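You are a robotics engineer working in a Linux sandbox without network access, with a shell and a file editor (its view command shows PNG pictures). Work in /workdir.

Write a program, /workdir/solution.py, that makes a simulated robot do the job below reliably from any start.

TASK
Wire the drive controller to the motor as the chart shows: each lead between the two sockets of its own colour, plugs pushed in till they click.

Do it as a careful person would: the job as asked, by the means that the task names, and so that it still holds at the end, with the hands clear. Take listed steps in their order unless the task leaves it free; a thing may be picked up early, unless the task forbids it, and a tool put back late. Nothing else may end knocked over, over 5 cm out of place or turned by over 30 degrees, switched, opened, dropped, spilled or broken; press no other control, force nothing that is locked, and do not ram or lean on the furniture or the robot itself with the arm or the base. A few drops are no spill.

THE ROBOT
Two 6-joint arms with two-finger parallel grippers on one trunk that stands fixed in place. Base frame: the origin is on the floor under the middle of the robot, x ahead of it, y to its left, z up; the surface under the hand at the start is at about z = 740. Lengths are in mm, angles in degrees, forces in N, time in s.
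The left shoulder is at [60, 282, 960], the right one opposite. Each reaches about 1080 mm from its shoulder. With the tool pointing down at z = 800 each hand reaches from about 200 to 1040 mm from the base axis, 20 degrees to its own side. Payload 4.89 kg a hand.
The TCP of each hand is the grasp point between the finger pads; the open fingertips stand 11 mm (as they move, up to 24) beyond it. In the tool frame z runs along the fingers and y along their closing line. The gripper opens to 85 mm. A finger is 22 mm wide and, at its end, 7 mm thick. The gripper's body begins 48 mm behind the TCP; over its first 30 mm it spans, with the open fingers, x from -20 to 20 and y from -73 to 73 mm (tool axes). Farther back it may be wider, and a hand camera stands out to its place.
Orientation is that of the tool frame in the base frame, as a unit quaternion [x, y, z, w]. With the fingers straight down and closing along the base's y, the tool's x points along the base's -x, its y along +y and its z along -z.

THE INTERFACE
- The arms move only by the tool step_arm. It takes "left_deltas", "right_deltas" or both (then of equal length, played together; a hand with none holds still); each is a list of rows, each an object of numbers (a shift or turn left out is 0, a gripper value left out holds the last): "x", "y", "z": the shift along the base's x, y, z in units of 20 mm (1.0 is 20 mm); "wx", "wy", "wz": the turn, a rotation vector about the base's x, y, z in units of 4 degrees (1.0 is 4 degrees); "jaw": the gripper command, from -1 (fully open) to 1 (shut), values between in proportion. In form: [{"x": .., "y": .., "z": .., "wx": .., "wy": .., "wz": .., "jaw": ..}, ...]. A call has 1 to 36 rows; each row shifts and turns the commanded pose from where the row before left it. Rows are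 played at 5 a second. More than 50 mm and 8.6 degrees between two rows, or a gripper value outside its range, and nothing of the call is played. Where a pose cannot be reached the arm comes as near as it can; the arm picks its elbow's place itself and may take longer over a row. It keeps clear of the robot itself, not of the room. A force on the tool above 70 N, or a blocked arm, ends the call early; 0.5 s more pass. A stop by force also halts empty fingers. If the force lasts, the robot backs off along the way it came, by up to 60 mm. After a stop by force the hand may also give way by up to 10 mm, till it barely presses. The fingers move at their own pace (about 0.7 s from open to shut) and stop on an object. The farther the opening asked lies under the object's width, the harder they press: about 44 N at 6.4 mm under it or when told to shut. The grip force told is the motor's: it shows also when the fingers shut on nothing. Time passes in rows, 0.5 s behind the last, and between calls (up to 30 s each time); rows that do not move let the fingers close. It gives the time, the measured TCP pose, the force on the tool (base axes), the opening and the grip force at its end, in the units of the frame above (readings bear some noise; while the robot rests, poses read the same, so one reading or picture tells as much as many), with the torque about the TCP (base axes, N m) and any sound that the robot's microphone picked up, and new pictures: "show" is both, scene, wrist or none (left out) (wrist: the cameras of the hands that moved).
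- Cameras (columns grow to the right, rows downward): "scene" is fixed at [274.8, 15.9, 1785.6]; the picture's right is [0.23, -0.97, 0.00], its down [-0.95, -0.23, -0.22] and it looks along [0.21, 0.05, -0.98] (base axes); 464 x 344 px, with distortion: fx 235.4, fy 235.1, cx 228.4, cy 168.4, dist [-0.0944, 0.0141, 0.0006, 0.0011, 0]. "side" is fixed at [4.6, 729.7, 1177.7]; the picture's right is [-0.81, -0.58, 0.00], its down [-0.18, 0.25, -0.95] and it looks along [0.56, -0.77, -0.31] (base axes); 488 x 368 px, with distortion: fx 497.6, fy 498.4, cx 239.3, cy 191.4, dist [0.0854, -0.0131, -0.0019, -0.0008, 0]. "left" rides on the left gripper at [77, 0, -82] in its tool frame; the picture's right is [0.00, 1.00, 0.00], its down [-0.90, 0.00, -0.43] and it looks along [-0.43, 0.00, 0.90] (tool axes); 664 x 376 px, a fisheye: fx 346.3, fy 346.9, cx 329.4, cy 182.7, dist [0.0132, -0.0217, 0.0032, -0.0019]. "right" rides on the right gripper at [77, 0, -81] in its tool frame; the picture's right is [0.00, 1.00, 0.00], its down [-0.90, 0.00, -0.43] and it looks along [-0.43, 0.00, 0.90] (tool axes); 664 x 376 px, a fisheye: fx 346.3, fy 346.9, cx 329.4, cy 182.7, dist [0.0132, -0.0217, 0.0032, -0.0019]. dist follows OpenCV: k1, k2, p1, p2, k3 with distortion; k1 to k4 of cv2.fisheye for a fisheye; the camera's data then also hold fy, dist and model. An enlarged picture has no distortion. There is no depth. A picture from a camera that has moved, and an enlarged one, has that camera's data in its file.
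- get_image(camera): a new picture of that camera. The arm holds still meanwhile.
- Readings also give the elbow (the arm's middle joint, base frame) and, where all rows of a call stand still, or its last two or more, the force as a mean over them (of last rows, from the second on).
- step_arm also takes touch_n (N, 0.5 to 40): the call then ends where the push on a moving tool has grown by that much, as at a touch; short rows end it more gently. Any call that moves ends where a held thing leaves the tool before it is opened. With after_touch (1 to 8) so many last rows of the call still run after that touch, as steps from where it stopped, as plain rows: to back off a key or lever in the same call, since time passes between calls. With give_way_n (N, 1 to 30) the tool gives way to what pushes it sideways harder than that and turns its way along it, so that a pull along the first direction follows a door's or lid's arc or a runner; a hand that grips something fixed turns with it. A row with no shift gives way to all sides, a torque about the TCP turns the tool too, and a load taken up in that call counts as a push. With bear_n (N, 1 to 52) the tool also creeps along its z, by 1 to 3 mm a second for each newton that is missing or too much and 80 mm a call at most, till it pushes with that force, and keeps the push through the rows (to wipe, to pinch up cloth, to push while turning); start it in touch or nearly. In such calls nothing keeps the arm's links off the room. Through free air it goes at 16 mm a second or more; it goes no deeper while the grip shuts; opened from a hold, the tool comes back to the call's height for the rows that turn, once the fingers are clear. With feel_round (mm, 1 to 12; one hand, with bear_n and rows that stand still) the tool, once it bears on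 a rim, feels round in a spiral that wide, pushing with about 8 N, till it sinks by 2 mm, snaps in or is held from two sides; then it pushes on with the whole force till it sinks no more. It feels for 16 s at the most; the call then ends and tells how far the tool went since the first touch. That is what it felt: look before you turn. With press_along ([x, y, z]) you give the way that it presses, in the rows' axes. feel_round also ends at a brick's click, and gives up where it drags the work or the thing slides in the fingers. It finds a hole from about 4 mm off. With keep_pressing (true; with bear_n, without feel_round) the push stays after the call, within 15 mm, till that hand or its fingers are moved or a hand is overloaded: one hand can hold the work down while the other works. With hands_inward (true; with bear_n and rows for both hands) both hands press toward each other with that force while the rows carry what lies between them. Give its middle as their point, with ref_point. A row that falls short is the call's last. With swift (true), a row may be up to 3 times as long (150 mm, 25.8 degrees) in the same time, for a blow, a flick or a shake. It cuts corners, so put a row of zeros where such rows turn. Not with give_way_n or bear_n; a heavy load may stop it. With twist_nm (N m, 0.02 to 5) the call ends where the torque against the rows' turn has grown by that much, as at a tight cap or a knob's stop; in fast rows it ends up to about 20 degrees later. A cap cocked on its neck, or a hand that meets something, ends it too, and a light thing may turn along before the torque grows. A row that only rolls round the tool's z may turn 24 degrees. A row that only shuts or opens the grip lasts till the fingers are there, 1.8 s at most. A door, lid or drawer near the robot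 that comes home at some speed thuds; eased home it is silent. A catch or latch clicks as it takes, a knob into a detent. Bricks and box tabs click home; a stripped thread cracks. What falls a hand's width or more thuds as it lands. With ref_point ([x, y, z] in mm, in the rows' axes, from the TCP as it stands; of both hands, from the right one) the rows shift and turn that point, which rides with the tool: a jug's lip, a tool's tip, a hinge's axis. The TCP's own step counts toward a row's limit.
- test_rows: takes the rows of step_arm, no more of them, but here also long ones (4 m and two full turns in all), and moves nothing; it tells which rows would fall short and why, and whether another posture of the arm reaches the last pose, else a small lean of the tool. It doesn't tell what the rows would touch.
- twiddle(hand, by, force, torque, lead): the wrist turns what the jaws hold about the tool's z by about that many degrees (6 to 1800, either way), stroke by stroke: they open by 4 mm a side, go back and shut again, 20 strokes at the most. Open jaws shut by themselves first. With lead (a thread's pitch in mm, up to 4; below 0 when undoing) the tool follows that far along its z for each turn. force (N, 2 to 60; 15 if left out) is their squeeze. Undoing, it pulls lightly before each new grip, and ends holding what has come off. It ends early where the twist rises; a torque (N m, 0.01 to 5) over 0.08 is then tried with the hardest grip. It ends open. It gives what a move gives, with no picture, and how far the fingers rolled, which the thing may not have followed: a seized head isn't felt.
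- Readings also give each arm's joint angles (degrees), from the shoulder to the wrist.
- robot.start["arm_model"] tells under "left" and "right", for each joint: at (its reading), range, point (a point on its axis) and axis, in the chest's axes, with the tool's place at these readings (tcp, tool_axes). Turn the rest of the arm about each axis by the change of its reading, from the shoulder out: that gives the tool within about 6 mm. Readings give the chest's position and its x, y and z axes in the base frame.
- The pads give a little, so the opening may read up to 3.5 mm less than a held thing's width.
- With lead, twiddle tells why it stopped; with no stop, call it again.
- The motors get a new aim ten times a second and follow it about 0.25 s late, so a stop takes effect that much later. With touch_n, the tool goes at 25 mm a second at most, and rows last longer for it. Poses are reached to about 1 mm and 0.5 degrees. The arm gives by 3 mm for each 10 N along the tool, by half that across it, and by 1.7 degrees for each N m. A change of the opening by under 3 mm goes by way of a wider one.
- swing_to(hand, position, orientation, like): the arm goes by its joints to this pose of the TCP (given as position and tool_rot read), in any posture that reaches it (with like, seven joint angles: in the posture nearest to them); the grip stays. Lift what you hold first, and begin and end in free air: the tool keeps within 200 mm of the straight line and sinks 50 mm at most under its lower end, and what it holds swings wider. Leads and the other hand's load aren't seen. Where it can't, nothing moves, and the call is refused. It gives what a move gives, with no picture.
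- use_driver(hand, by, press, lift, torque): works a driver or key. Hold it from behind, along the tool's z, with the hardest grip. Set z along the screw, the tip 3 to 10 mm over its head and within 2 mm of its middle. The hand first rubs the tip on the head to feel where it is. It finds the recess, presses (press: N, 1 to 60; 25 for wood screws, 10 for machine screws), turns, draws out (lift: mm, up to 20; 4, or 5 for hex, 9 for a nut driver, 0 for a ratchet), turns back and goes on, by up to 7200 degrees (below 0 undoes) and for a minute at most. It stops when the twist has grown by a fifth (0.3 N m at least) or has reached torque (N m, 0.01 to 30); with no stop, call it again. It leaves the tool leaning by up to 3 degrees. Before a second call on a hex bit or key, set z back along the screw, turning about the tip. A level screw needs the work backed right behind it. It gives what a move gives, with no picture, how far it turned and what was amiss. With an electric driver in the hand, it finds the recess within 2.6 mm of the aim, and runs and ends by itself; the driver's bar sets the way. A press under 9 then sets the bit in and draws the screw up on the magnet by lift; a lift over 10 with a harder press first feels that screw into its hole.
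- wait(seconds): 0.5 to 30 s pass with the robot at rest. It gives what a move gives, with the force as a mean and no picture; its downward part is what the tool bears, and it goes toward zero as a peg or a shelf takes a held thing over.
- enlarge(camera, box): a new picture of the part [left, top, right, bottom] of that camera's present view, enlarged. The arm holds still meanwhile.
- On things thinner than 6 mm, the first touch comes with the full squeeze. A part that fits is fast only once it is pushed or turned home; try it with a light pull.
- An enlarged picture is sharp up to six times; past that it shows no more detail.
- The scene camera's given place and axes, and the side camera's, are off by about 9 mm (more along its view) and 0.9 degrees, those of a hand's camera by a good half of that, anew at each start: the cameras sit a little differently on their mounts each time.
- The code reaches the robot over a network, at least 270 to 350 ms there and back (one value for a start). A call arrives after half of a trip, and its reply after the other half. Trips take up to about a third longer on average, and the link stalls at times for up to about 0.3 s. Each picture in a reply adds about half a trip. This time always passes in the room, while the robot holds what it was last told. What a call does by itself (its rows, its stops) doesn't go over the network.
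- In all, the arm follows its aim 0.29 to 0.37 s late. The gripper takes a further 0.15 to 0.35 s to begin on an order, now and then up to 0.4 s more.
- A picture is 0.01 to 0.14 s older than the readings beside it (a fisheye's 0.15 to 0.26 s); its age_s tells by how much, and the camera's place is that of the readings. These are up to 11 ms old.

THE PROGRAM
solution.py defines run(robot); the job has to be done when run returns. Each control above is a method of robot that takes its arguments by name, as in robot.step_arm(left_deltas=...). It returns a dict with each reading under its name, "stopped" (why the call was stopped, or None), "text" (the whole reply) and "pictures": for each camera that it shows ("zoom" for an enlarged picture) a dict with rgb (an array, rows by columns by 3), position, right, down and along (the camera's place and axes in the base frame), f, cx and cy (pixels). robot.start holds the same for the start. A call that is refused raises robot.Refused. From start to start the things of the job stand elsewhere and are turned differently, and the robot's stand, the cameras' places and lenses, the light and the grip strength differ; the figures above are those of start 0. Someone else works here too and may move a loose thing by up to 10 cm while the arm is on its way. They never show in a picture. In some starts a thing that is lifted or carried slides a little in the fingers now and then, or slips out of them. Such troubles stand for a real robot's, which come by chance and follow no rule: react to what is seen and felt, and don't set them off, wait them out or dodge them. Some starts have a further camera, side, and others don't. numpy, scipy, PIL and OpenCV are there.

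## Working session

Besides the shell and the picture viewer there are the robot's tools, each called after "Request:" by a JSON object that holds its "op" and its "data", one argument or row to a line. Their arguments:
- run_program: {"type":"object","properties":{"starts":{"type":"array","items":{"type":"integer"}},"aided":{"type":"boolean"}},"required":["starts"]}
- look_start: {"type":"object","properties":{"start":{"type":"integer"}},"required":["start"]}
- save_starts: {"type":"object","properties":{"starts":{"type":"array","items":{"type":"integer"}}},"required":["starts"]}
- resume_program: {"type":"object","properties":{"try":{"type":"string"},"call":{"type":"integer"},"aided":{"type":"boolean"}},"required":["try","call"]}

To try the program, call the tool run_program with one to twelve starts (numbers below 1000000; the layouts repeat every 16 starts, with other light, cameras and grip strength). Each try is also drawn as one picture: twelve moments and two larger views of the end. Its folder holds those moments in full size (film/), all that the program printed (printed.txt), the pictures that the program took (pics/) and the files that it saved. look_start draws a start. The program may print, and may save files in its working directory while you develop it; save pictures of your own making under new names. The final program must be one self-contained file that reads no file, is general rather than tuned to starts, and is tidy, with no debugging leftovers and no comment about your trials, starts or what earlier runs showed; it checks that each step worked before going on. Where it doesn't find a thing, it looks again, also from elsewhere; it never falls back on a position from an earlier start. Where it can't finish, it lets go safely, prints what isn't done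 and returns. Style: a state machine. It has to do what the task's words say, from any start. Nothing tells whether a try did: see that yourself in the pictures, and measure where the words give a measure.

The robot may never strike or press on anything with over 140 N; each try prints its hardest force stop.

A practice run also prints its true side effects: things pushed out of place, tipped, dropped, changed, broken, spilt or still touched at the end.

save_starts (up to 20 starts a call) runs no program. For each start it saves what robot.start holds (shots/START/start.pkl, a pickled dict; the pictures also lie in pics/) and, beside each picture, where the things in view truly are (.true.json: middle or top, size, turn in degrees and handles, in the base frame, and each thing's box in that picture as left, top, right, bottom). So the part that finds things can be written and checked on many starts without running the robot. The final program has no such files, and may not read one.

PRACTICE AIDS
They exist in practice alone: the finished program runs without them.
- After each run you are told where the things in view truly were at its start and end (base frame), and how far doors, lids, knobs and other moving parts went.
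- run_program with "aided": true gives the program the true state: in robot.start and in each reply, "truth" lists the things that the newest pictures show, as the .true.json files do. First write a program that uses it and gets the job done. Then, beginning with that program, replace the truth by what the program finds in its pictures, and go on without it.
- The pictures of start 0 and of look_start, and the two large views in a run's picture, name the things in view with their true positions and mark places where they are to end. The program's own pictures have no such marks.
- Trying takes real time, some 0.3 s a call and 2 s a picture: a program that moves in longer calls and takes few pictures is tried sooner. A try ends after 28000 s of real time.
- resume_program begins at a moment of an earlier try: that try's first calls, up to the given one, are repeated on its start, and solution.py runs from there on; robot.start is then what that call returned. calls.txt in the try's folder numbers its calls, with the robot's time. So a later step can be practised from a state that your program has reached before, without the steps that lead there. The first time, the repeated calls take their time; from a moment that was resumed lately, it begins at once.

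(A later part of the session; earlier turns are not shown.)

```bash
cd /workdir; cat runs/009*/trace.txt | grep -v '^\(yellow\|green\|blue\|white\)' | cut -c1-230 | head -150
```

```text
== find_sockets 0.0 @0
== calibrate 2.3 @1
[(array([-3.24,  1.37, -1.53, -0.27, -0.21,  0.21]), array([664.69,  80.56, 779.78,   0.  ,   0.  ,  -0.09]), np.float64(0.13679634550347686), [np.float64(779.5), np.float64(779.7), np.float64(779.9), np.float64(780.0)]), (array([
== survey 22.6 @8
JOB right green [('ly', np.float64(0.0)), ('ry', np.float64(0.7)), ('lg', np.float64(0.0)), ('rg', np.float64(1.3)), ('lb', np.float64(0.0)), ('rb', np.float64(0.1)), ('lw', np.float64(0.0)), ('rw', np.float64(-0.1))]
== aim 32.4 @9
aim [ 563.1  -226.81  747.47   -0.03    0.      8.31] 0.99 TRUE [563.0, -226.0, 748.0] 8.0 90
== grasp 38.7 @12
down [-1.04 -0.21 -0.57] None [ 0.1 -0.5 -0.2]
grip 15.9 20.6 [ 0.22 -0.04 -0.11]
== carry 46.0 @15
carry None [-0.19 -0.12 -0.29] 15.9 TRUE [597.0, -186.0, 779.0] 0.0 90
== align 52.7 @16
held [-4.96  0.   17.73] [-0.45 -0.34  0.92  0.    0.85  0.1 ] 0.93 [ 597.11 -186.43  779.79    0.12    0.85   -0.12] TRUE [597.0, -186.0, 779.0] 0.0 90
error [-0.38 -0.43  0.73]
== insert 57.7 @20
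push 9.0 depth 2.2 [-2.33  1.16 -0.44]  TRUE [641.0, -185.0, 780.0] 0.0 90
   call 22 step_arm snap 
push 9.3 depth 9.7 [-9.07  0.17 -0.41] snap TRUE [648.0, -185.0, 780.0] 0.0 90
== test 62.0 @22
pull [ 3.58  2.59 -3.79] [ 643.8 -184.9  797.3] snap TRUE [648.0, -185.0, 780.0] 0.0 90
pull [ 4.36  4.89 -4.23] [ 643.8 -185.   797.4] snap TRUE [648.0, -185.0, 780.0] 0.0 90
== let_go 65.2 @24
== survey 69.0 @26
JOB right white [('ly', np.float64(0.0)), ('ry', np.float64(4.2)), ('lg', np.float64(0.0)), ('lb', np.float64(0.0)), ('rb', np.float64(0.1)), ('lw', np.float64(0.0)), ('rw', np.float64(1.9))]
== aim 72.0 @27
aim [ 570.06 -326.52  747.7     0.02    0.05   -3.03] 0.88 TRUE [571.0, -326.0, 748.0] -3.0 90
== grasp 77.6 @30
down [-1.47  0.31 -0.47] None [-0.6  0.   0.3]
grip 18.1 21.1 [ 0.25 -0.04  0.19]
== carry 85.0 @33
carry None [ 0.14 -0.07 -0.52] 18.1 TRUE [596.0, -286.0, 780.0] 0.0 90
== align 91.6 @34
held [-5.37  0.   17.5 ] [-0.43 -0.74  0.86  0.01  3.26 -0.15] 0.93 [ 594.21 -286.49  780.24    0.47    3.37   -0.03] TRUE [596.0, -286.0, 780.0] 0.0 90
error [-0.13  0.43 -0.12]
== insert 96.6 @38
push 9.0 depth 3.3 [-3.39  1.62  0.22]  TRUE [641.0, -285.0, 780.0] 0.0 91
   call 40 step_arm snap 
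push 11.2 depth 11.8 [-8.71  0.71  2.01] snap TRUE [649.0, -285.0, 780.0] 0.0 91
== test 101.1 @40
pull [ 2.38  2.61 -1.04] [ 642.6 -285.1  796.7] snap TRUE [649.0, -285.0, 780.0] 0.0 91
pull [ 5.51  2.44 -1.5 ] [ 642.5 -285.1  796.7] snap TRUE [649.0, -285.0, 780.0] 0.0 91
== let_go 104.4 @42
== survey 108.1 @44
JOB left yellow [('ly', np.float64(2.0)), ('ry', np.float64(4.2)), ('lg', np.float64(0.0)), ('lb', np.float64(0.0)), ('rb', np.float64(3.5)), ('lw', np.float64(0.0))]
== aim 111.0 @45
aim [525.49   8.19 748.12   0.15  -0.32  16.93] 1.0 TRUE [525.0, 7.0, 748.0] 17.0 90
== grasp 115.7 @48
down [0.94 0.37 0.23] None [-0.2  0.  -0.4]
grip 15.9 21.2 [0.   0.   0.16]
== carry 123.2 @51
carry None [ 0.04  0.28 -0.5 ] 15.9 TRUE [595.0, 5.0, 780.0] 0.0 91
== align 130.8 @52
held [-3.04  0.   17.86] [-1.09  0.96  0.64 -0.02 -0.31 -0.17] 0.99 [594.75   6.43 780.99  -0.13  -0.65  -0.17] TRUE [595.0, 5.0, 780.0] 0.0 91
error [-0.55 -0.97  0.12]
== insert 135.7 @56
push 9.0 depth 2.9 [-3.45  1.74  0.3 ]  TRUE [641.0, 5.0, 779.0] 0.0 92
   call 58 step_arm snap 
push 8.6 depth 8.9 [-8.93  3.27  1.81] snap TRUE [647.0, 5.0, 779.0] 0.0 91
== test 140.0 @58
pull [1.4  2.05 1.17] [644.6   4.8 797.4] snap TRUE [647.0, 5.0, 779.0] 0.0 92
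pull [4.76 1.54 0.68] [644.5   4.9 797.4] snap TRUE [647.0, 5.0, 779.0] 0.0 92
== let_go 143.3 @60
== survey 147.1 @62
JOB left green [('ry', np.float64(4.4)), ('lg', np.float64(2.0)), ('lb', np.float64(0.0)), ('rb', np.float64(3.4)), ('lw', np.float64(0.0))]
== aim 149.7 @63
aim [543.78  46.23 747.79   0.05  -0.26   1.19] 1.0 TRUE [544.0, 45.0, 748.0] 1.0 90
== grasp 154.3 @66
down [-0.08 -0.84  0.43] None [ 0.8 -0.1 -0.3]
grip 15.8 21.2 [-0.11 -0.16  0.09]
== carry 161.8 @69
carry None [ 0.   -0.01 -0.34] 15.8 TRUE [596.0, 56.0, 780.0] 0.0 90
== align 168.3 @70
held [-4.03  0.   18.4 ] [-0.64  0.54  0.99  0.01  0.17 -0.13] 0.95 [595.8   56.08 780.8   -0.22  -0.18  -0.01] TRUE [596.0, 56.0, 780.0] 0.0 90
error [-0.08 -1.35  0.66]
== insert 173.2 @74
push 9.0 depth 2.7 [-3.98  1.99  1.2 ]  TRUE [642.0, 55.0, 780.0] 0.0 90
   call 76 step_arm snap 
push 8.8 depth 8.9 [-9.03  1.26  4.68] snap TRUE [648.0, 55.0, 780.0] 0.0 90
== test 177.5 @76
pull [-0.44  2.84  0.98] [643.7  54.9 798.5] snap TRUE [648.0, 55.0, 780.0] 0.0 90
pull [ 5.35  1.3  -0.61] [643.6  55.  798.4] snap TRUE [648.0, 55.0, 780.0] 0.0 90
== let_go 180.8 @78
== survey 184.5 @80
JOB left blue [('ry', np.float64(4.7)), ('lb', np.float64(2.0)), ('rb', np.float64(3.9)), ('lw', np.float64(0.0))]
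== aim 186.8 @81
aim [564.1  116.29 747.89   0.04  -0.34  -6.27] 1.0 TRUE [564.0, 115.0, 748.0] -6.0 90
== grasp 191.1 @84
down [-1.03 -0.13  0.33] None [ 0.1 -0.5  0.7]
grip 16.1 21.4 [-0.11  0.02  0.04]
== carry 198.6 @87
carry None [ 0.12 -0.01 -0.02] 16.1 TRUE [597.0, 105.0, 780.0] 0.0 90
== align 204.4 @88
held [-4.85  0.   18.13] [-0.29  0.94  1.34 -0.01  0.64 -0.13] 0.98 [596.77 105.91 781.01  -0.13   0.64  -0.13] TRUE [597.0, 105.0, 780.0] 0.0 90
error [ 0.63 -0.01 -0.87]
== insert 209.4 @92
push 9.0 depth 3.0 [-5.   -0.91  3.2 ]  TRUE [642.0, 105.0, 780.0] 0.0 90
   call 94 step_arm snap 
push 8.5 depth 9.7 [-9.92 -1.23  3.15] snap TRUE [649.0, 105.0, 780.0] 0.0 89
== test 213.7 @94
pull [ 4.91 -3.59 -0.16] [643.6 105.5 797.7] snap TRUE [649.0, 105.0, 780.0] 0.0 90
pull [ 5.1  -3.72 -0.28] [643.6 105.5 797.7] snap TRUE [649.0, 105.0, 780.0] 0.0 90
== let_go 217.0 @96
== survey 220.7 @98
JOB left white [('ry', np.float64(4.6)), ('rb', np.float64(3.8)), ('lw', np.float64(2.0))]
== aim 223.0 @99
aim [596.34 164.58 748.04   0.14  -0.1   -3.22] 0.89 TRUE [598.0, 163.0, 748.0] -3.0 90
== grasp 227.2 @102
down [ 0.96 -0.4  -0.87] None [0.6 0.1 0.2]
grip 17.8 21.3 [-0.3   0.11  0.  ]
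== carry 235.0 @105
carry None [-0.06 -0.27 -0.19] 17.8 TRUE [595.0, 156.0, 780.0] 0.0 90
== align 239.7 @106
held [-3.03  0.   16.84] [-0.91  0.93  1.48  0.01  3.24  0.32] 0.93 [592.01 156.63 781.75   0.01   2.9    0.32] TRUE [595.0, 156.0, 780.0] 0.0 90
error [-0.1   1.1   0.58]
== insert 244.7 @110
push 9.0 depth 0.0 [-10.64  -0.29   0.87]  TRUE [638.0, 158.0, 780.0] 0.0 90
== set_down 250.0 @112
== let_go 252.7 @113
== survey 256.4 @115
JOB left white [('ry', np.float64(4.8)), ('rb', np.float64(3.5)), ('lw', np.float64(4.0))]
== aim 258.8 @116
aim [620.38 158.46 747.96   0.13  -0.11  -1.08] 0.88 TRUE [622.0, 157.0, 748.0] -1.0 90
== grasp 263.2 @119
down [ 1.42  0.26 -1.37] None [-0.2 -0.6  0.6]
grip 18.2 20.8 [0.06 0.21 0.2 ]
== carry 271.1 @122
carry None [ 0.    0.09 -0.33] 18.2 TRUE [595.0, 155.0, 780.0] 0.0 91
== align 276.6 @123
held [-2.58  0.   16.43] [-0.98  0.66  1.63 -0.03  2.93 -0.12] 0.93 [592.38 156.13 781.42   0.19   2.59   0.23] TRUE [595.0, 155.0, 780.0] 0.0 91
error [-0.35 -0.74  0.46]
== insert 281.6 @127
push 9.0 depth 2.8 [-3.   -1.91 -0.32]  TRUE [640.0, 156.0, 780.0] 0.0 90
   call 129 step_arm snap 
push 11.7 depth 12.4 [-8.78 -0.1  -0.59] snap TRUE [650.0, 155.0, 780.0] 0.0 90
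== test 286.1 @129
pull [ 3.22 -1.39 -3.63] [645.8 155.2 796.1] snap TRUE [650.0, 155.0, 780.0] 0.0 90
pull [ 5.34 -1.52 -3.55] [645.7 155.3 796. ] snap TRUE [650.0, 155.0, 780.0] 0.0 91
== let_go 289.4 @131
== survey 293.3 @133
JOB right blue [('ry', np.float64(4.8)), ('rb', np.float64(5.6))]
== aim 295.8 @134
aim [ 583.31 -276.95  747.6    -0.08   -0.11    2.59] 1.0 TRUE [583.0, -277.0, 748.0] 2.0 90
== grasp 300.6 @137
down [ 0.09  0.23 -1.07] None [-0.1  0.2  0. ]
grip 15.6 20.9 [ 0.04  0.1  -0.07]
== carry 308.8 @140
carry None [-0.46  1.04  0.32] 15.6 TRUE [596.0, -336.0, 780.0] 1.0 90
== align 315.9 @141
held [-3.77  0.   17.01] [-0.11 -0.52  0.74  0.01  0.5   0.31] 0.73 [ 597.1  -336.26  779.72   -0.22    0.73    0.66] TRUE [596.0, -336.0, 780.0] 1.0 90
```

```bash
cd /workdir; ls; ls dev runs; cat dev/build.sh; cat dev/part1.py
```

```text
__pycache__
dev
pics
runs
shots
solution.py
start0
dev:
ba.py
build.sh
cam.py
common.py
devtail.py
mont.py
part1.py
part2.py
part3.py
sol.py
t1.py
t2.py
t3.py
t4.py
tools.py

runs:
002_start1
003_start1
004_start1
005_start1
006_start0
006_start10
006_start11
006_start12
006_start13
006_start14
006_start2
006_start4
006_start5
006_start6
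006_start7
006_start9
007_start1
008_start1
009_start1
#!/bin/bash
cd /workdir/dev
if [ "$1" = final ]; then cat part1.py part2.py part3.py | grep -v '^\s*trace\(_map\)\?(' > ../solution.py
else cat part1.py part2.py part3.py devtail.py > ../solution.py; fi
cat part1.py part2.py part3.py | grep -v '^\s*trace\(_map\)\?(' > sol.py
python3 -m py_compile ../solution.py
"""Wire the drive controller to the motor, each lead between the two sockets of its colour.

Each hand serves the unit on its side. It finds the unit's sockets, calibrates its camera on
them, and then takes plug after plug from the bench, measures it in the fingers and pushes it
home. The job is run by the state machine in class Wiring.
"""
import itertools
from dataclasses import dataclass, field

import cv2
import numpy as np
from scipy.optimize import least_squares
from scipy.spatial.transform import Rotation

HANDS = ("left", "right")
SIDE = {"left": 1.0, "right": -1.0}
COLOURS = ("yellow", "green", "blue", "white")
UP = np.array([0.0, 0.0, 1.0])

# The parts, in mm. A plug's frame lies in the middle of its body, with x toward the pin.
NOMINAL_BENCH_Z = 740.0
SOCKET_HEIGHT = 40.0
SOCKET_PITCH = 50.0
DISC_RADIUS = 13.0
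BODY_LENGTH = 31.7
BODY_HEIGHT = 16.0
BODY_ROUNDING = 2.8
BODY_WIDTH = {"yellow": 16.0, "green": 16.0, "blue": 16.0, "white": 18.0}
PIN_LENGTH = {"yellow": 10.0, "green": 10.0, "blue": 10.0, "white": 13.0}
BLADE_SECTION = (12.0, 8.0)
SLEEVE_LENGTH = 10.0
SLEEVE_RADII = (4.75, 3.4)
CABLE_RADIUS = 2.5

# The gripper, in mm and N.
FULL_OPENING = 85.0
FINGER_WIDTH = 22.0
FINGER_THICKNESS = 7.5
FINGER_REACH = 24.0
STIFFNESS = 3.5
CAMERA_IN_TOOL = np.array([77.0, 0.0, -82.0])
CAMERA_AIM = np.array([-0.43, 0.0, 0.90])


# ---------------------------------------------------------------- geometry

def turn(axes, angles):
    return Rotation.from_euler(axes, angles, degrees=True).as_matrix()


def unit(v):
    return v / np.linalg.norm(v, axis=-1, keepdims=True)


def wrap(angle):
    return (angle + 180.0) % 360.0 - 180.0


def hand_down(yaw=0.0, tilt=0.0, roll=0.0):
    """Fingers down and camera behind them; tilt swings the fingers ahead."""
    return turn("ZXY", [yaw, roll, 180.0 - tilt])


class Frame:
    """A rigid pose."""

    def __init__(self, pos=(0.0, 0.0, 0.0), rot=None):
        self.pos = np.array(pos, float)
        self.rot = np.eye(3) if rot is None else np.array(rot, float)

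    @classmethod
    def level(cls, pos, yaw):
        return cls(pos, turn("z", yaw))

    @classmethod
    def step(cls, six):
        """From a shift in mm and a rotation vector in degrees."""
        return cls(six[:3], Rotation.from_rotvec(six[3:6], degrees=True).as_matrix())

    def __matmul__(self, other):
        return Frame(self(other.pos), self.rot @ other.rot)

    def __call__(self, points):
        return np.asarray(points, float) @ self.rot.T + self.pos

    def local(self, points):
        return (np.asarray(points, float) - self.pos) @ self.rot

    def inverse(self):
        return Frame(-self.pos @ self.rot, self.rot.T)

    def shifted(self, by):
        return Frame(self.pos + by, self.rot)

    def six(self):
        return np.r_[self.pos, Rotation.from_matrix(self.rot).as_rotvec(degrees=True)]

    @property
    def yaw(self):
        return np.degrees(np.arctan2(self.rot[1, 0], self.rot[0, 0]))


def box_corners(xs, ys, zs):
    return np.array(list(itertools.product(xs, ys, zs)), float)


class View:
    """A hand camera's picture, fisheye or enlarged, with the camera's pose."""

    def __init__(self, picture, mount=None):
        self.rgb = np.asarray(picture["rgb"], np.float32)
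        u, _, v = np.linalg.svd(np.array([picture[k] for k in ("right", "down", "along")]).T)
        self.given = Frame(picture["position"], u @ v)
        self.frame = self.given @ (mount or Frame())
        self.focal = np.array([picture["f"], picture.get("fy", picture["f"])], float)
        self.centre = np.array([picture["cx"], picture["cy"]], float)
        self.fisheye = np.array(picture["dist"], float) if picture.get("model") == "fisheye" else None

    def pixel(self, q):
        """Pixels of points given in the camera's frame."""
        if self.fisheye is None:
            return q[..., :2] / q[..., 2:] * self.focal + self.centre
        r = np.hypot(q[..., 0], q[..., 1]) + 1e-9
        angle = np.arctan2(r, q[..., 2])
        bent = angle * np.polyval(np.r_[self.fisheye[::-1], 1.0], angle ** 2)
        return q[..., :2] * (bent / r)[..., None] * self.focal + self.centre

    def project(self, points):
        return self.pixel(self.frame.local(points))

    def on_level(self, pixel, z):
        """Where the ray of a fisheye pixel meets the height z; None if it does not."""
        xy = (np.asarray(pixel) - self.centre) / self.focal
        bent = angle = np.linalg.norm(xy) + 1e-9
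        for _ in range(6):
            angle = bent / np.polyval(np.r_[self.fisheye[::-1], 1.0], angle ** 2)
        ray = self.frame.rot @ np.r_[xy / bent * np.sin(angle), np.cos(angle)]
        return self.frame.pos + ray * (z - self.frame.pos[2]) / ray[2] if ray[2] < -0.1 else None

    def contains(self, pixels, margin=2):
        size = np.array(self.rgb.shape[1::-1]) - 1
        return np.all((pixels >= margin) & (pixels <= size - margin), axis=-1)

    def silhouette(self, points):
        """Mask of the convex body that the points span."""
        mask = np.zeros(self.rgb.shape[:2], np.uint8)
        cv2.fillConvexPoly(mask, cv2.convexHull(np.round(self.project(points)).astype(np.int32)), 1)
        return mask > 0


def sample(image, pixels):
    pixels = pixels.astype(np.float32)
    return cv2.remap(image, pixels[..., 0], pixels[..., 1], cv2.INTER_LINEAR)


# ---------------------------------------------------------------- colours

def colour_strength(rgb, colour):
    """A linear measure that is high on things of this colour and low on bench and fingers."""
    r, g, b = np.moveaxis(rgb, -1, 0)
    return {"yellow": g - b, "green": g - (r + b) / 2, "blue": b - (r + g) / 2, "white": b}[colour]


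def colour_masks(rgb, window=31):
    """Which pixels have each lead's colour. White things are narrower than the window."""
    r, g, b = np.moveaxis(rgb, -1, 0)
    low, top = rgb.min(axis=-1), rgb.max(axis=-1) + 12.0
    ground = cv2.morphologyEx(cv2.blur(low, (3, 3)), cv2.MORPH_OPEN, np.ones((window, window), np.uint8))
    return {"yellow": (np.minimum(r, g) - b) / top > 0.46,
            "green": (g - np.maximum(r, b)) / top > 0.18,
            "blue": (b - np.maximum(r, g)) / top > 0.24,
            "white": (low > 1.15 * ground + 38.0) & (low / top > 0.66)}


# ---------------------------------------------------------------- sockets

@dataclass
class Panel:
    """A unit's row of sockets. Its frames have x pointing into the unit."""
    centres: dict

    @property
    def frame(self):
        points = np.array(list(self.centres.values()))
        along = np.linalg.svd(points[:, :2] - points[:, :2].mean(axis=0))[2][0]
        along = along * np.sign(along[1])
        return Frame.level(points.mean(axis=0), np.degrees(np.arctan2(-along[0], along[1])))

    def socket(self, colour):
        return Frame(self.centres[colour], self.frame.rot)

    def seat(self, colour):
        """The pose of a plug that is pushed home."""
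        return self.socket(colour) @ Frame([-BODY_LENGTH / 2, 0, 0])


def find_disc(view, guess, search=14.0):
    """The centre of the socket disc near a guessed frame, and how well it matches."""
    bright = view.rgb.max(axis=2)
    cell, half = 0.5, DISC_RADIUS + 3.0

    def grid(reach):
        y, z = np.meshgrid(*[np.arange(-reach, reach + cell / 2, cell)] * 2)
        return np.stack([np.zeros_like(y), y, z], axis=-1)

    radius = np.linalg.norm(grid(half), axis=-1)
    ring = ((radius < DISC_RADIUS) & (radius > 4.0)).astype(np.float32)
    match = cv2.matchTemplate(sample(bright, view.project(guess(grid(half + search)))), ring, cv2.TM_CCOEFF_NORMED)
    centre = guess(grid(search)[np.unravel_index(match.argmax(), match.shape)])

    angles = np.linspace(0, 2 * np.pi, 90, endpoint=False)
    circle = np.c_[np.cos(angles), np.sin(angles), np.ones_like(angles)]
    spokes = circle[:, :2] @ guess.rot[:, 1:].T
    radii = np.arange(DISC_RADIUS - 4, DISC_RADIUS + 4, 0.1)
    for _ in range(2):
        pixels = view.project(centre + spokes[:, None] * radii[:, None])
        profile = sample(bright, pixels)
        inner, outer = profile[:, :12].mean(1, keepdims=True), profile[:, -12:].mean(1, keepdims=True)
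        rim = radii[0] + 0.1 * np.clip((profile - outer) / (np.abs(inner - outer) + 1e-3), 0, 1).sum(axis=1)
        fit = least_squares(lambda x: circle @ x - rim, [0, 0, DISC_RADIUS], loss="cauchy", f_scale=0.2).x
        centre = centre + guess.rot[:, 1:] @ fit[:2]
    return centre, float(match.max()) if view.contains(pixels).all() else 0.0


def find_panels(view):
    """Rows of four sockets, one of each colour, on a dark upright face."""
    bright = view.rgb.max(axis=2)
    masks = colour_masks(view.rgb)
    spots = []
    for colour in COLOURS[:3]:
        count, labels, stats, middles = cv2.connectedComponentsWithStats(masks[colour].astype(np.uint8))
        spots.append([])
        for k in range(1, count):
            if 20 < stats[k, cv2.CC_STAT_AREA] < 4000:
                blob = (labels == k).astype(np.uint8)
                around = cv2.dilate(blob, np.ones((11, 11))) > cv2.dilate(blob, np.ones((5, 5)))
                point = view.on_level(middles[k], NOMINAL_BENCH_Z + SOCKET_HEIGHT)
                if point is not None and np.median(bright[around]) < 0.6 * np.median(bright[blob > 0]):
                    spots[-1].append(point)
    panels = []
    for three in itertools.product(*spots):
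        rough = Panel(dict(zip(COLOURS, three))).frame
        local = rough.local(three)
        steps = (local[:, 1] - local[:, 1].min()) / SOCKET_PITCH
        slots = np.round(steps).astype(int)
        if (abs(rough.yaw) > 60 or np.abs(local[:, 0]).max() > 6 or np.abs(steps - slots).max() > 0.3
                or len(set(slots)) < 3 or slots.max() > 3):
            continue
        pitch = np.ptp(local[:, 1]) / slots.max()

        def disc(slot):
            return find_disc(view, rough @ Frame([0, local[:, 1].min() + slot * pitch, 0]), search=8.0)

        free = set(range(slots.max() - 3, 4)) - set(slots)
        discs = [disc(slot) for slot in slots] + [max(map(disc, free), key=lambda d: d[1])]
        if min(match for _, match in discs) > 0.5:
            panels.append(Panel({c: centre for c, (centre, _) in zip(COLOURS, discs)}))
    return panels


def calibrate(pictures, panel):
    """Fit the camera's mounting error and the socket centres to pictures from several sides.

    Returns the mount's correction, the panel and the misfit in pixels.
    """
    mount, misfit = Frame(), np.inf
    for _ in range(3):
        seen = []
        for picture in pictures:
            view = View(picture, mount)
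            for k, colour in enumerate(COLOURS):
                centre, match = find_disc(view, panel.socket(colour))
                if match > 0.65:
                    seen.append((view, k, view.project(centre)))
        if min(sum(k == n for _, k, _ in seen) for n in range(4)) < 4:
            return mount, panel, np.inf

        def errors(x):
            trial, centres = Frame.step(x[:6]), x[6:].reshape(4, 3)
            found = [v.pixel(trial.local(v.given.local(centres[k]))) - at for v, k, at in seen]
            return np.r_[np.ravel(found), 0.2 * x[:3] / 4.0, 0.2 * x[3:6] / 0.5]

        start = np.r_[mount.six(), np.ravel([panel.centres[c] for c in COLOURS])]
        fit = least_squares(errors, start, loss="soft_l1", f_scale=0.3)
        mount, panel = Frame.step(fit.x[:6]), Panel(dict(zip(COLOURS, fit.x[6:].reshape(4, 3))))
        misfit = 1.5 * np.median(np.abs(fit.fun[:-6]))
    return mount, panel, misfit


# ---------------------------------------------------------------- plugs

def hoop(x, radius):
    angles = np.linspace(0, 2 * np.pi, 24, endpoint=False)
    return np.c_[np.full(24, x), radius * np.cos(angles), radius * np.sin(angles)]


def plug_parts(colour):
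    """Point clouds whose hulls are the plug's convex parts; the cable's is a wide guess."""
    half = np.array([BODY_LENGTH, BODY_WIDTH[colour], BODY_HEIGHT]) / 2 - BODY_ROUNDING
    octant = unit(np.array([p for p in itertools.product(range(5), repeat=3) if sum(p) == 4], float))
    signs = box_corners((-1, 1), (-1, 1), (-1, 1))
    rear, front = -BODY_LENGTH / 2, BODY_LENGTH / 2
    end = rear - SLEEVE_LENGTH
    parts = {"body": (signs[:, None] * (half + BODY_ROUNDING * octant)).reshape(-1, 3),
             "sleeve": np.r_[hoop(rear, SLEEVE_RADII[0]), hoop(end, SLEEVE_RADII[1])],
             "cable": np.r_[hoop(end, CABLE_RADIUS), hoop(end - 10, CABLE_RADIUS + 1.5)]}
    if colour == "white":
        y, z = np.array(BLADE_SECTION) / 2
        parts["blade"] = box_corners((front, front + PIN_LENGTH[colour]), (-y, y), (-z, z))
    return parts


def plug_outline(view, plug, colour, spacing=0.8):
    """Points of the plug's outline in this view (plug frame), and their normals in the picture."""
    parts = plug_parts(colour)
    flat = {name: view.project(plug(points)).astype(np.float32) for name, points in parts.items()}
    order = {name: cv2.convexHull(pixels, returnPoints=False).ravel() for name, pixels in flat.items()}
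    scale = view.focal[0] / np.linalg.norm(plug.pos - view.frame.pos)
    points, normals = [], []
    for name in parts.keys() - {"cable"}:
        ring = np.r_[order[name], order[name][:1]]
        sides = np.diff(flat[name][ring], axis=0)
        run = np.r_[0, np.cumsum(np.linalg.norm(sides, axis=1))]
        at = np.arange(0, run[-1], spacing * scale)
        rim = np.stack([np.interp(at, run, column) for column in parts[name][ring].T], axis=1)
        outward = unit(sides[np.searchsorted(run, at, side="right") - 1][:, ::-1] * [1, -1])
        pixels = view.project(plug(rim))
        free = view.contains(pixels, margin=4)
        for other in parts.keys() - {name}:
            hull = flat[other][order[other]]
            free &= [cv2.pointPolygonTest(hull, p, True) < -0.4 * scale for p in map(tuple, pixels)]
        points.append(rim[free])
        normals.append(outward[free])
    return np.concatenate(points), np.concatenate(normals), scale


def find_edges(strength, pixels, normals, reach):
    """Along each normal, the offset of the steepest fall of the strength, and its steepness."""
    offsets = np.arange(-reach - 1.0, reach + 1.1, 0.5)
    profile = sample(strength, pixels[:, None] + normals[:, None] * offsets[:, None])
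    fall = profile[:, :-2] - profile[:, 2:]
    best = np.clip((fall * (1 - 0.4 * (offsets[1:-1] / reach) ** 2)).argmax(axis=1), 1, fall.shape[1] - 2)
    before, peak, after = (fall[np.arange(len(fall)), best + k] for k in (-1, 0, 1))
    fine = np.clip((after - before) / np.maximum(2 * (2 * peak - before - after), 1e-3), -1, 1)
    return offsets[best + 1] + 0.5 * fine, peak


def fit_plug(views, colour, start, expected, spread, reaches=(3.0, 2.0, 1.2, 0.8, 0.5), usable=None):
    """Fit the plug's outline to the edges in the views.

    The pose is held toward `expected` by `spread` (mm and degrees, in its own axes); `usable`
    picks the outline points to go by. Returns the pose and the share of them that lie on an edge.
    """
    strengths = [cv2.GaussianBlur(colour_strength(v.rgb, colour), (0, 0), 0.8) for v in views]
    six = (expected.inverse() @ start).six()
    share = 0.0
    for reach in reaches:
        plug, targets = expected @ Frame.step(six), []
        for view, strength in zip(views, strengths):
            points, normals, scale = plug_outline(view, plug, colour)
            if usable is not None:
                keep = usable(view, plug(points))
                points, normals = points[keep], normals[keep]
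            if len(points) < 12:
                return plug, 0.0
            pixels = view.project(plug(points))
            offset, steep = find_edges(strength, pixels, normals, max(reach * scale, 1.5))
            weight = np.clip((steep - 2.0) / 8.0, 0, 1)
            targets.append((view, points, normals, pixels + normals * offset[:, None], weight, scale))

        def gaps(x):
            pose = expected @ Frame.step(x)
            return np.concatenate([((v.project(pose(p)) - at) * n).sum(axis=1) / s for v, p, n, at, _, s in targets])

        weights = np.concatenate([t[4] for t in targets])
        tolerance = reach / 4
        for _ in range(4):
            gap = gaps(six)
            slope = np.stack([(gaps(six + 0.01 * e) - gap) / 0.01 for e in np.eye(6)], axis=1)
            trust = weights / (1 + (gap / tolerance) ** 2) / (3 * tolerance) ** 2
            hold = 1 / np.square(spread)
            six = six - np.linalg.solve(slope.T @ (slope * trust[:, None]) + np.diag(hold),
                                        slope.T @ (gap * trust) + hold * six)
        share = float(np.mean(weights * (np.abs(gaps(six)) < max(0.25, 0.6 / targets[0][5]))))
    return expected @ Frame.step(six), share
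```

```bash
cd /workdir; cat dev/part2.py; cat dev/devtail.py
```

```text
# ---------------------------------------------------------------- the bench in front of the units

def finger_boxes(tool, opening):
    """Corner points of the boxes that hold the fingers and their links."""
    inner = opening / 2 - 2.0
    for side in (-1, 1):
        yield tool(box_corners((-14, 14), (side * inner, side * (inner + 18)), (-35, FINGER_REACH)))
        yield tool(box_corners((-22, 22), (side * (inner - 12), side * 78), (-55, -18)))


@dataclass
class Plug:
    colour: str
    pose: Frame
    score: float = 0.0


class BenchMap:
    """A top view of the bench, as labels: a lead's colour, bare, or unseen."""

    BARE, UNSEEN = len(COLOURS), len(COLOURS) + 1

    def __init__(self, low, high, z, cell):
        self.low, self.z, self.cell = np.array(low, float), z, cell
        xs, ys = (np.arange(a, b, cell) for a, b in zip(low, high))
        x, y = np.meshgrid(xs, ys, indexing="ij")
        self.points = np.stack([x, y, np.full_like(x, z)], axis=-1)
        self.labels = np.full(x.shape, self.UNSEEN, np.uint8)
        self.slant = np.full(x.shape, np.inf)

    def add(self, view, hidden=()):
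        """Take from the view all that it sees from more steeply above than the views before."""
        blocked = np.zeros(view.rgb.shape[:2], bool)
        for body in hidden:
            blocked |= view.silhouette(body)
        pixels = view.project(self.points)
        seen = view.contains(pixels) & (sample(blocked.astype(np.float32), pixels) < 0.01)
        rgb = sample(view.rgb, np.clip(pixels, 0, np.array(blocked.shape[::-1]) - 1))
        slant = np.linalg.norm(self.points[..., :2] - view.frame.pos[:2], axis=-1) / (view.frame.pos[2] - self.z)
        labels = np.full_like(self.labels, self.BARE)
        for colour, mask in colour_masks(rgb, round(33 / self.cell)).items():
            labels[mask] = COLOURS.index(colour)
        better = seen & (slant < self.slant)
        self.labels[better], self.slant[better] = labels[better], slant[better]

    def at(self, points):
        index = np.round((np.asarray(points)[..., :2] - self.low) / self.cell).astype(int)
        inside = np.all((index >= 0) & (index < self.labels.shape), axis=-1)
        index = np.clip(index, 0, np.array(self.labels.shape) - 1)
        return np.where(inside, self.labels[index[..., 0], index[..., 1]], self.UNSEEN)

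    def patch(self, frame, xs, ys):
        """The labels in a rectangle given in a frame, one for each square millimetre."""
        x, y = np.meshgrid(np.arange(xs[0] + 0.5, xs[1]), np.arange(min(ys) + 0.5, max(ys)), indexing="ij")
        return self.at(frame(np.stack([x, y, np.zeros_like(x)], axis=-1)))

    def find_plugs(self, colour):
        """Loose plugs of this colour, the best match first."""
        own = self.labels == COLOURS.index(colour)
        side = int(round(10.0 / self.cell))
        dense = cv2.blur(own.astype(np.float32), (side, side)) > 0.9
        count, _, stats, middles = cv2.connectedComponentsWithStats(dense.astype(np.uint8))
        plugs = []
        for k in range(1, count):
            if 8 < stats[k, cv2.CC_STAT_AREA] * self.cell ** 2 < 1500:
                plug = self._match(colour, self.low + middles[k][::-1] * self.cell)
                if plug.score > 0.7:
                    plugs.append(plug)
        plugs.sort(key=lambda p: -p.score)
        return [p for k, p in enumerate(plugs) if all(np.linalg.norm(p.pose.pos - q.pose.pos) > 18 for q in plugs[:k])]

    def _match(self, colour, near):
        """The best placing of a plug's footprint (body, cable behind, nothing around) near a point."""
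        x, y = np.meshgrid(np.arange(-40.0, 40.1, 2), np.arange(-16.0, 16.1, 2), indexing="ij")
        front = BODY_LENGTH / 2 + (PIN_LENGTH[colour] if colour == "white" else 0)
        zones = [((abs(x) <= 14) & (abs(y) <= 6), 1.0),
                 ((x <= -20) & (x >= -32) & (abs(y) <= 1), 0.4),
                 ((x <= -24) & (x >= -34) & (abs(y) >= 6) & (abs(y) <= 10), -0.3),
                 ((abs(x) <= 14) & (abs(y) >= 12), -0.8),
                 ((x >= front + 5) & (x <= front + 11) & (abs(y) <= 6), -0.5)]
        weights = sum(zone * weight / zone.sum() for zone, weight in zones)
        spots, weights = np.c_[x[weights != 0], y[weights != 0]], weights[weights != 0]
        value = np.full(self.UNSEEN + 1, 0.4)
        value[[COLOURS.index(colour), self.BARE]] = 1.0, 0.0
        shifts = near + np.array(list(itertools.product(np.arange(-10.0, 10.1, 2.0), repeat=2)))
        best = (-np.inf, near, 0.0)
        for yaw in range(-180, 180, 6):
            scores = value[self.at(shifts[:, None] + spots @ turn("z", yaw)[:2, :2].T)] @ weights / 1.4
            best = max(best, (scores.max(), shifts[scores.argmax()], yaw), key=lambda b: b[0])
        return Plug(colour, Frame.level([*best[1], self.z], best[2]), best[0])


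import pickle, traceback
np.set_printoptions(suppress=True, precision=2, linewidth=220)
_T = open('trace.txt', 'w')
def trace(*a):
    print(*[round(float(x), 2) if isinstance(x, (float, np.floating)) else x for x in a], file=_T, flush=True)
def truth(reading, job):
    T = [t for t in reading.get('truth') or [] if t['name'] == job.colour + ' plug']
    if not T: return ''
    t = min(T, key=lambda t: np.linalg.norm(np.array(t['centre']) - reading[job.hand + '_position']))
    return 'TRUE %s %s %s' % (t['centre'], t['yaw'] + 90, t['tilt'])
_N = [0]
def trace_map(M):
    PAL = np.array([[0,220,255],[0,170,0],[255,60,0],[255,255,255],[60,60,60],[0,0,0]], np.uint8)
    _N[0] += 1; cv2.imwrite('map%02d.png' % _N[0], PAL[M.labels][::-1, ::-1])
class _Rec:
    def __init__(s, r): s.r = r; s.start = r.start; s.Refused = r.Refused; s.log = []
    def __getattr__(s, name):
        def f(**kw):
            o = getattr(s.r, name)(**kw)
            p = dict(o); p['pictures'] = {c: {k: v for k, v in d.items() if k != 'rgb'} for c, d in o.get('pictures', {}).items()}
            s.log.append((name, kw, p)); trace('   call', len(s.log), name, o.get('heard', ''), (o.get('stopped') or '')[:90]) if (o.get('heard') or o.get('stopped')) else None
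            return o
        return f
def run(robot):
    r = _Rec(robot); w = Wiring(r)
    old = globals()['trace']
    def t(*a):
        old(*a, '@%d' % len(r.log)) if a and isinstance(a[0], str) and a[0] == '==' else old(*a)
    globals()['trace'] = t
    try: w.run()
    except Exception: trace(traceback.format_exc()); raise
    finally: pickle.dump(dict(log=r.log, mounts={h: m.six() for h, m in w.arms.mounts.items()}, panels={h: p.centres for h, p in w.panels.items()}), open('log.pkl', 'wb'))
```

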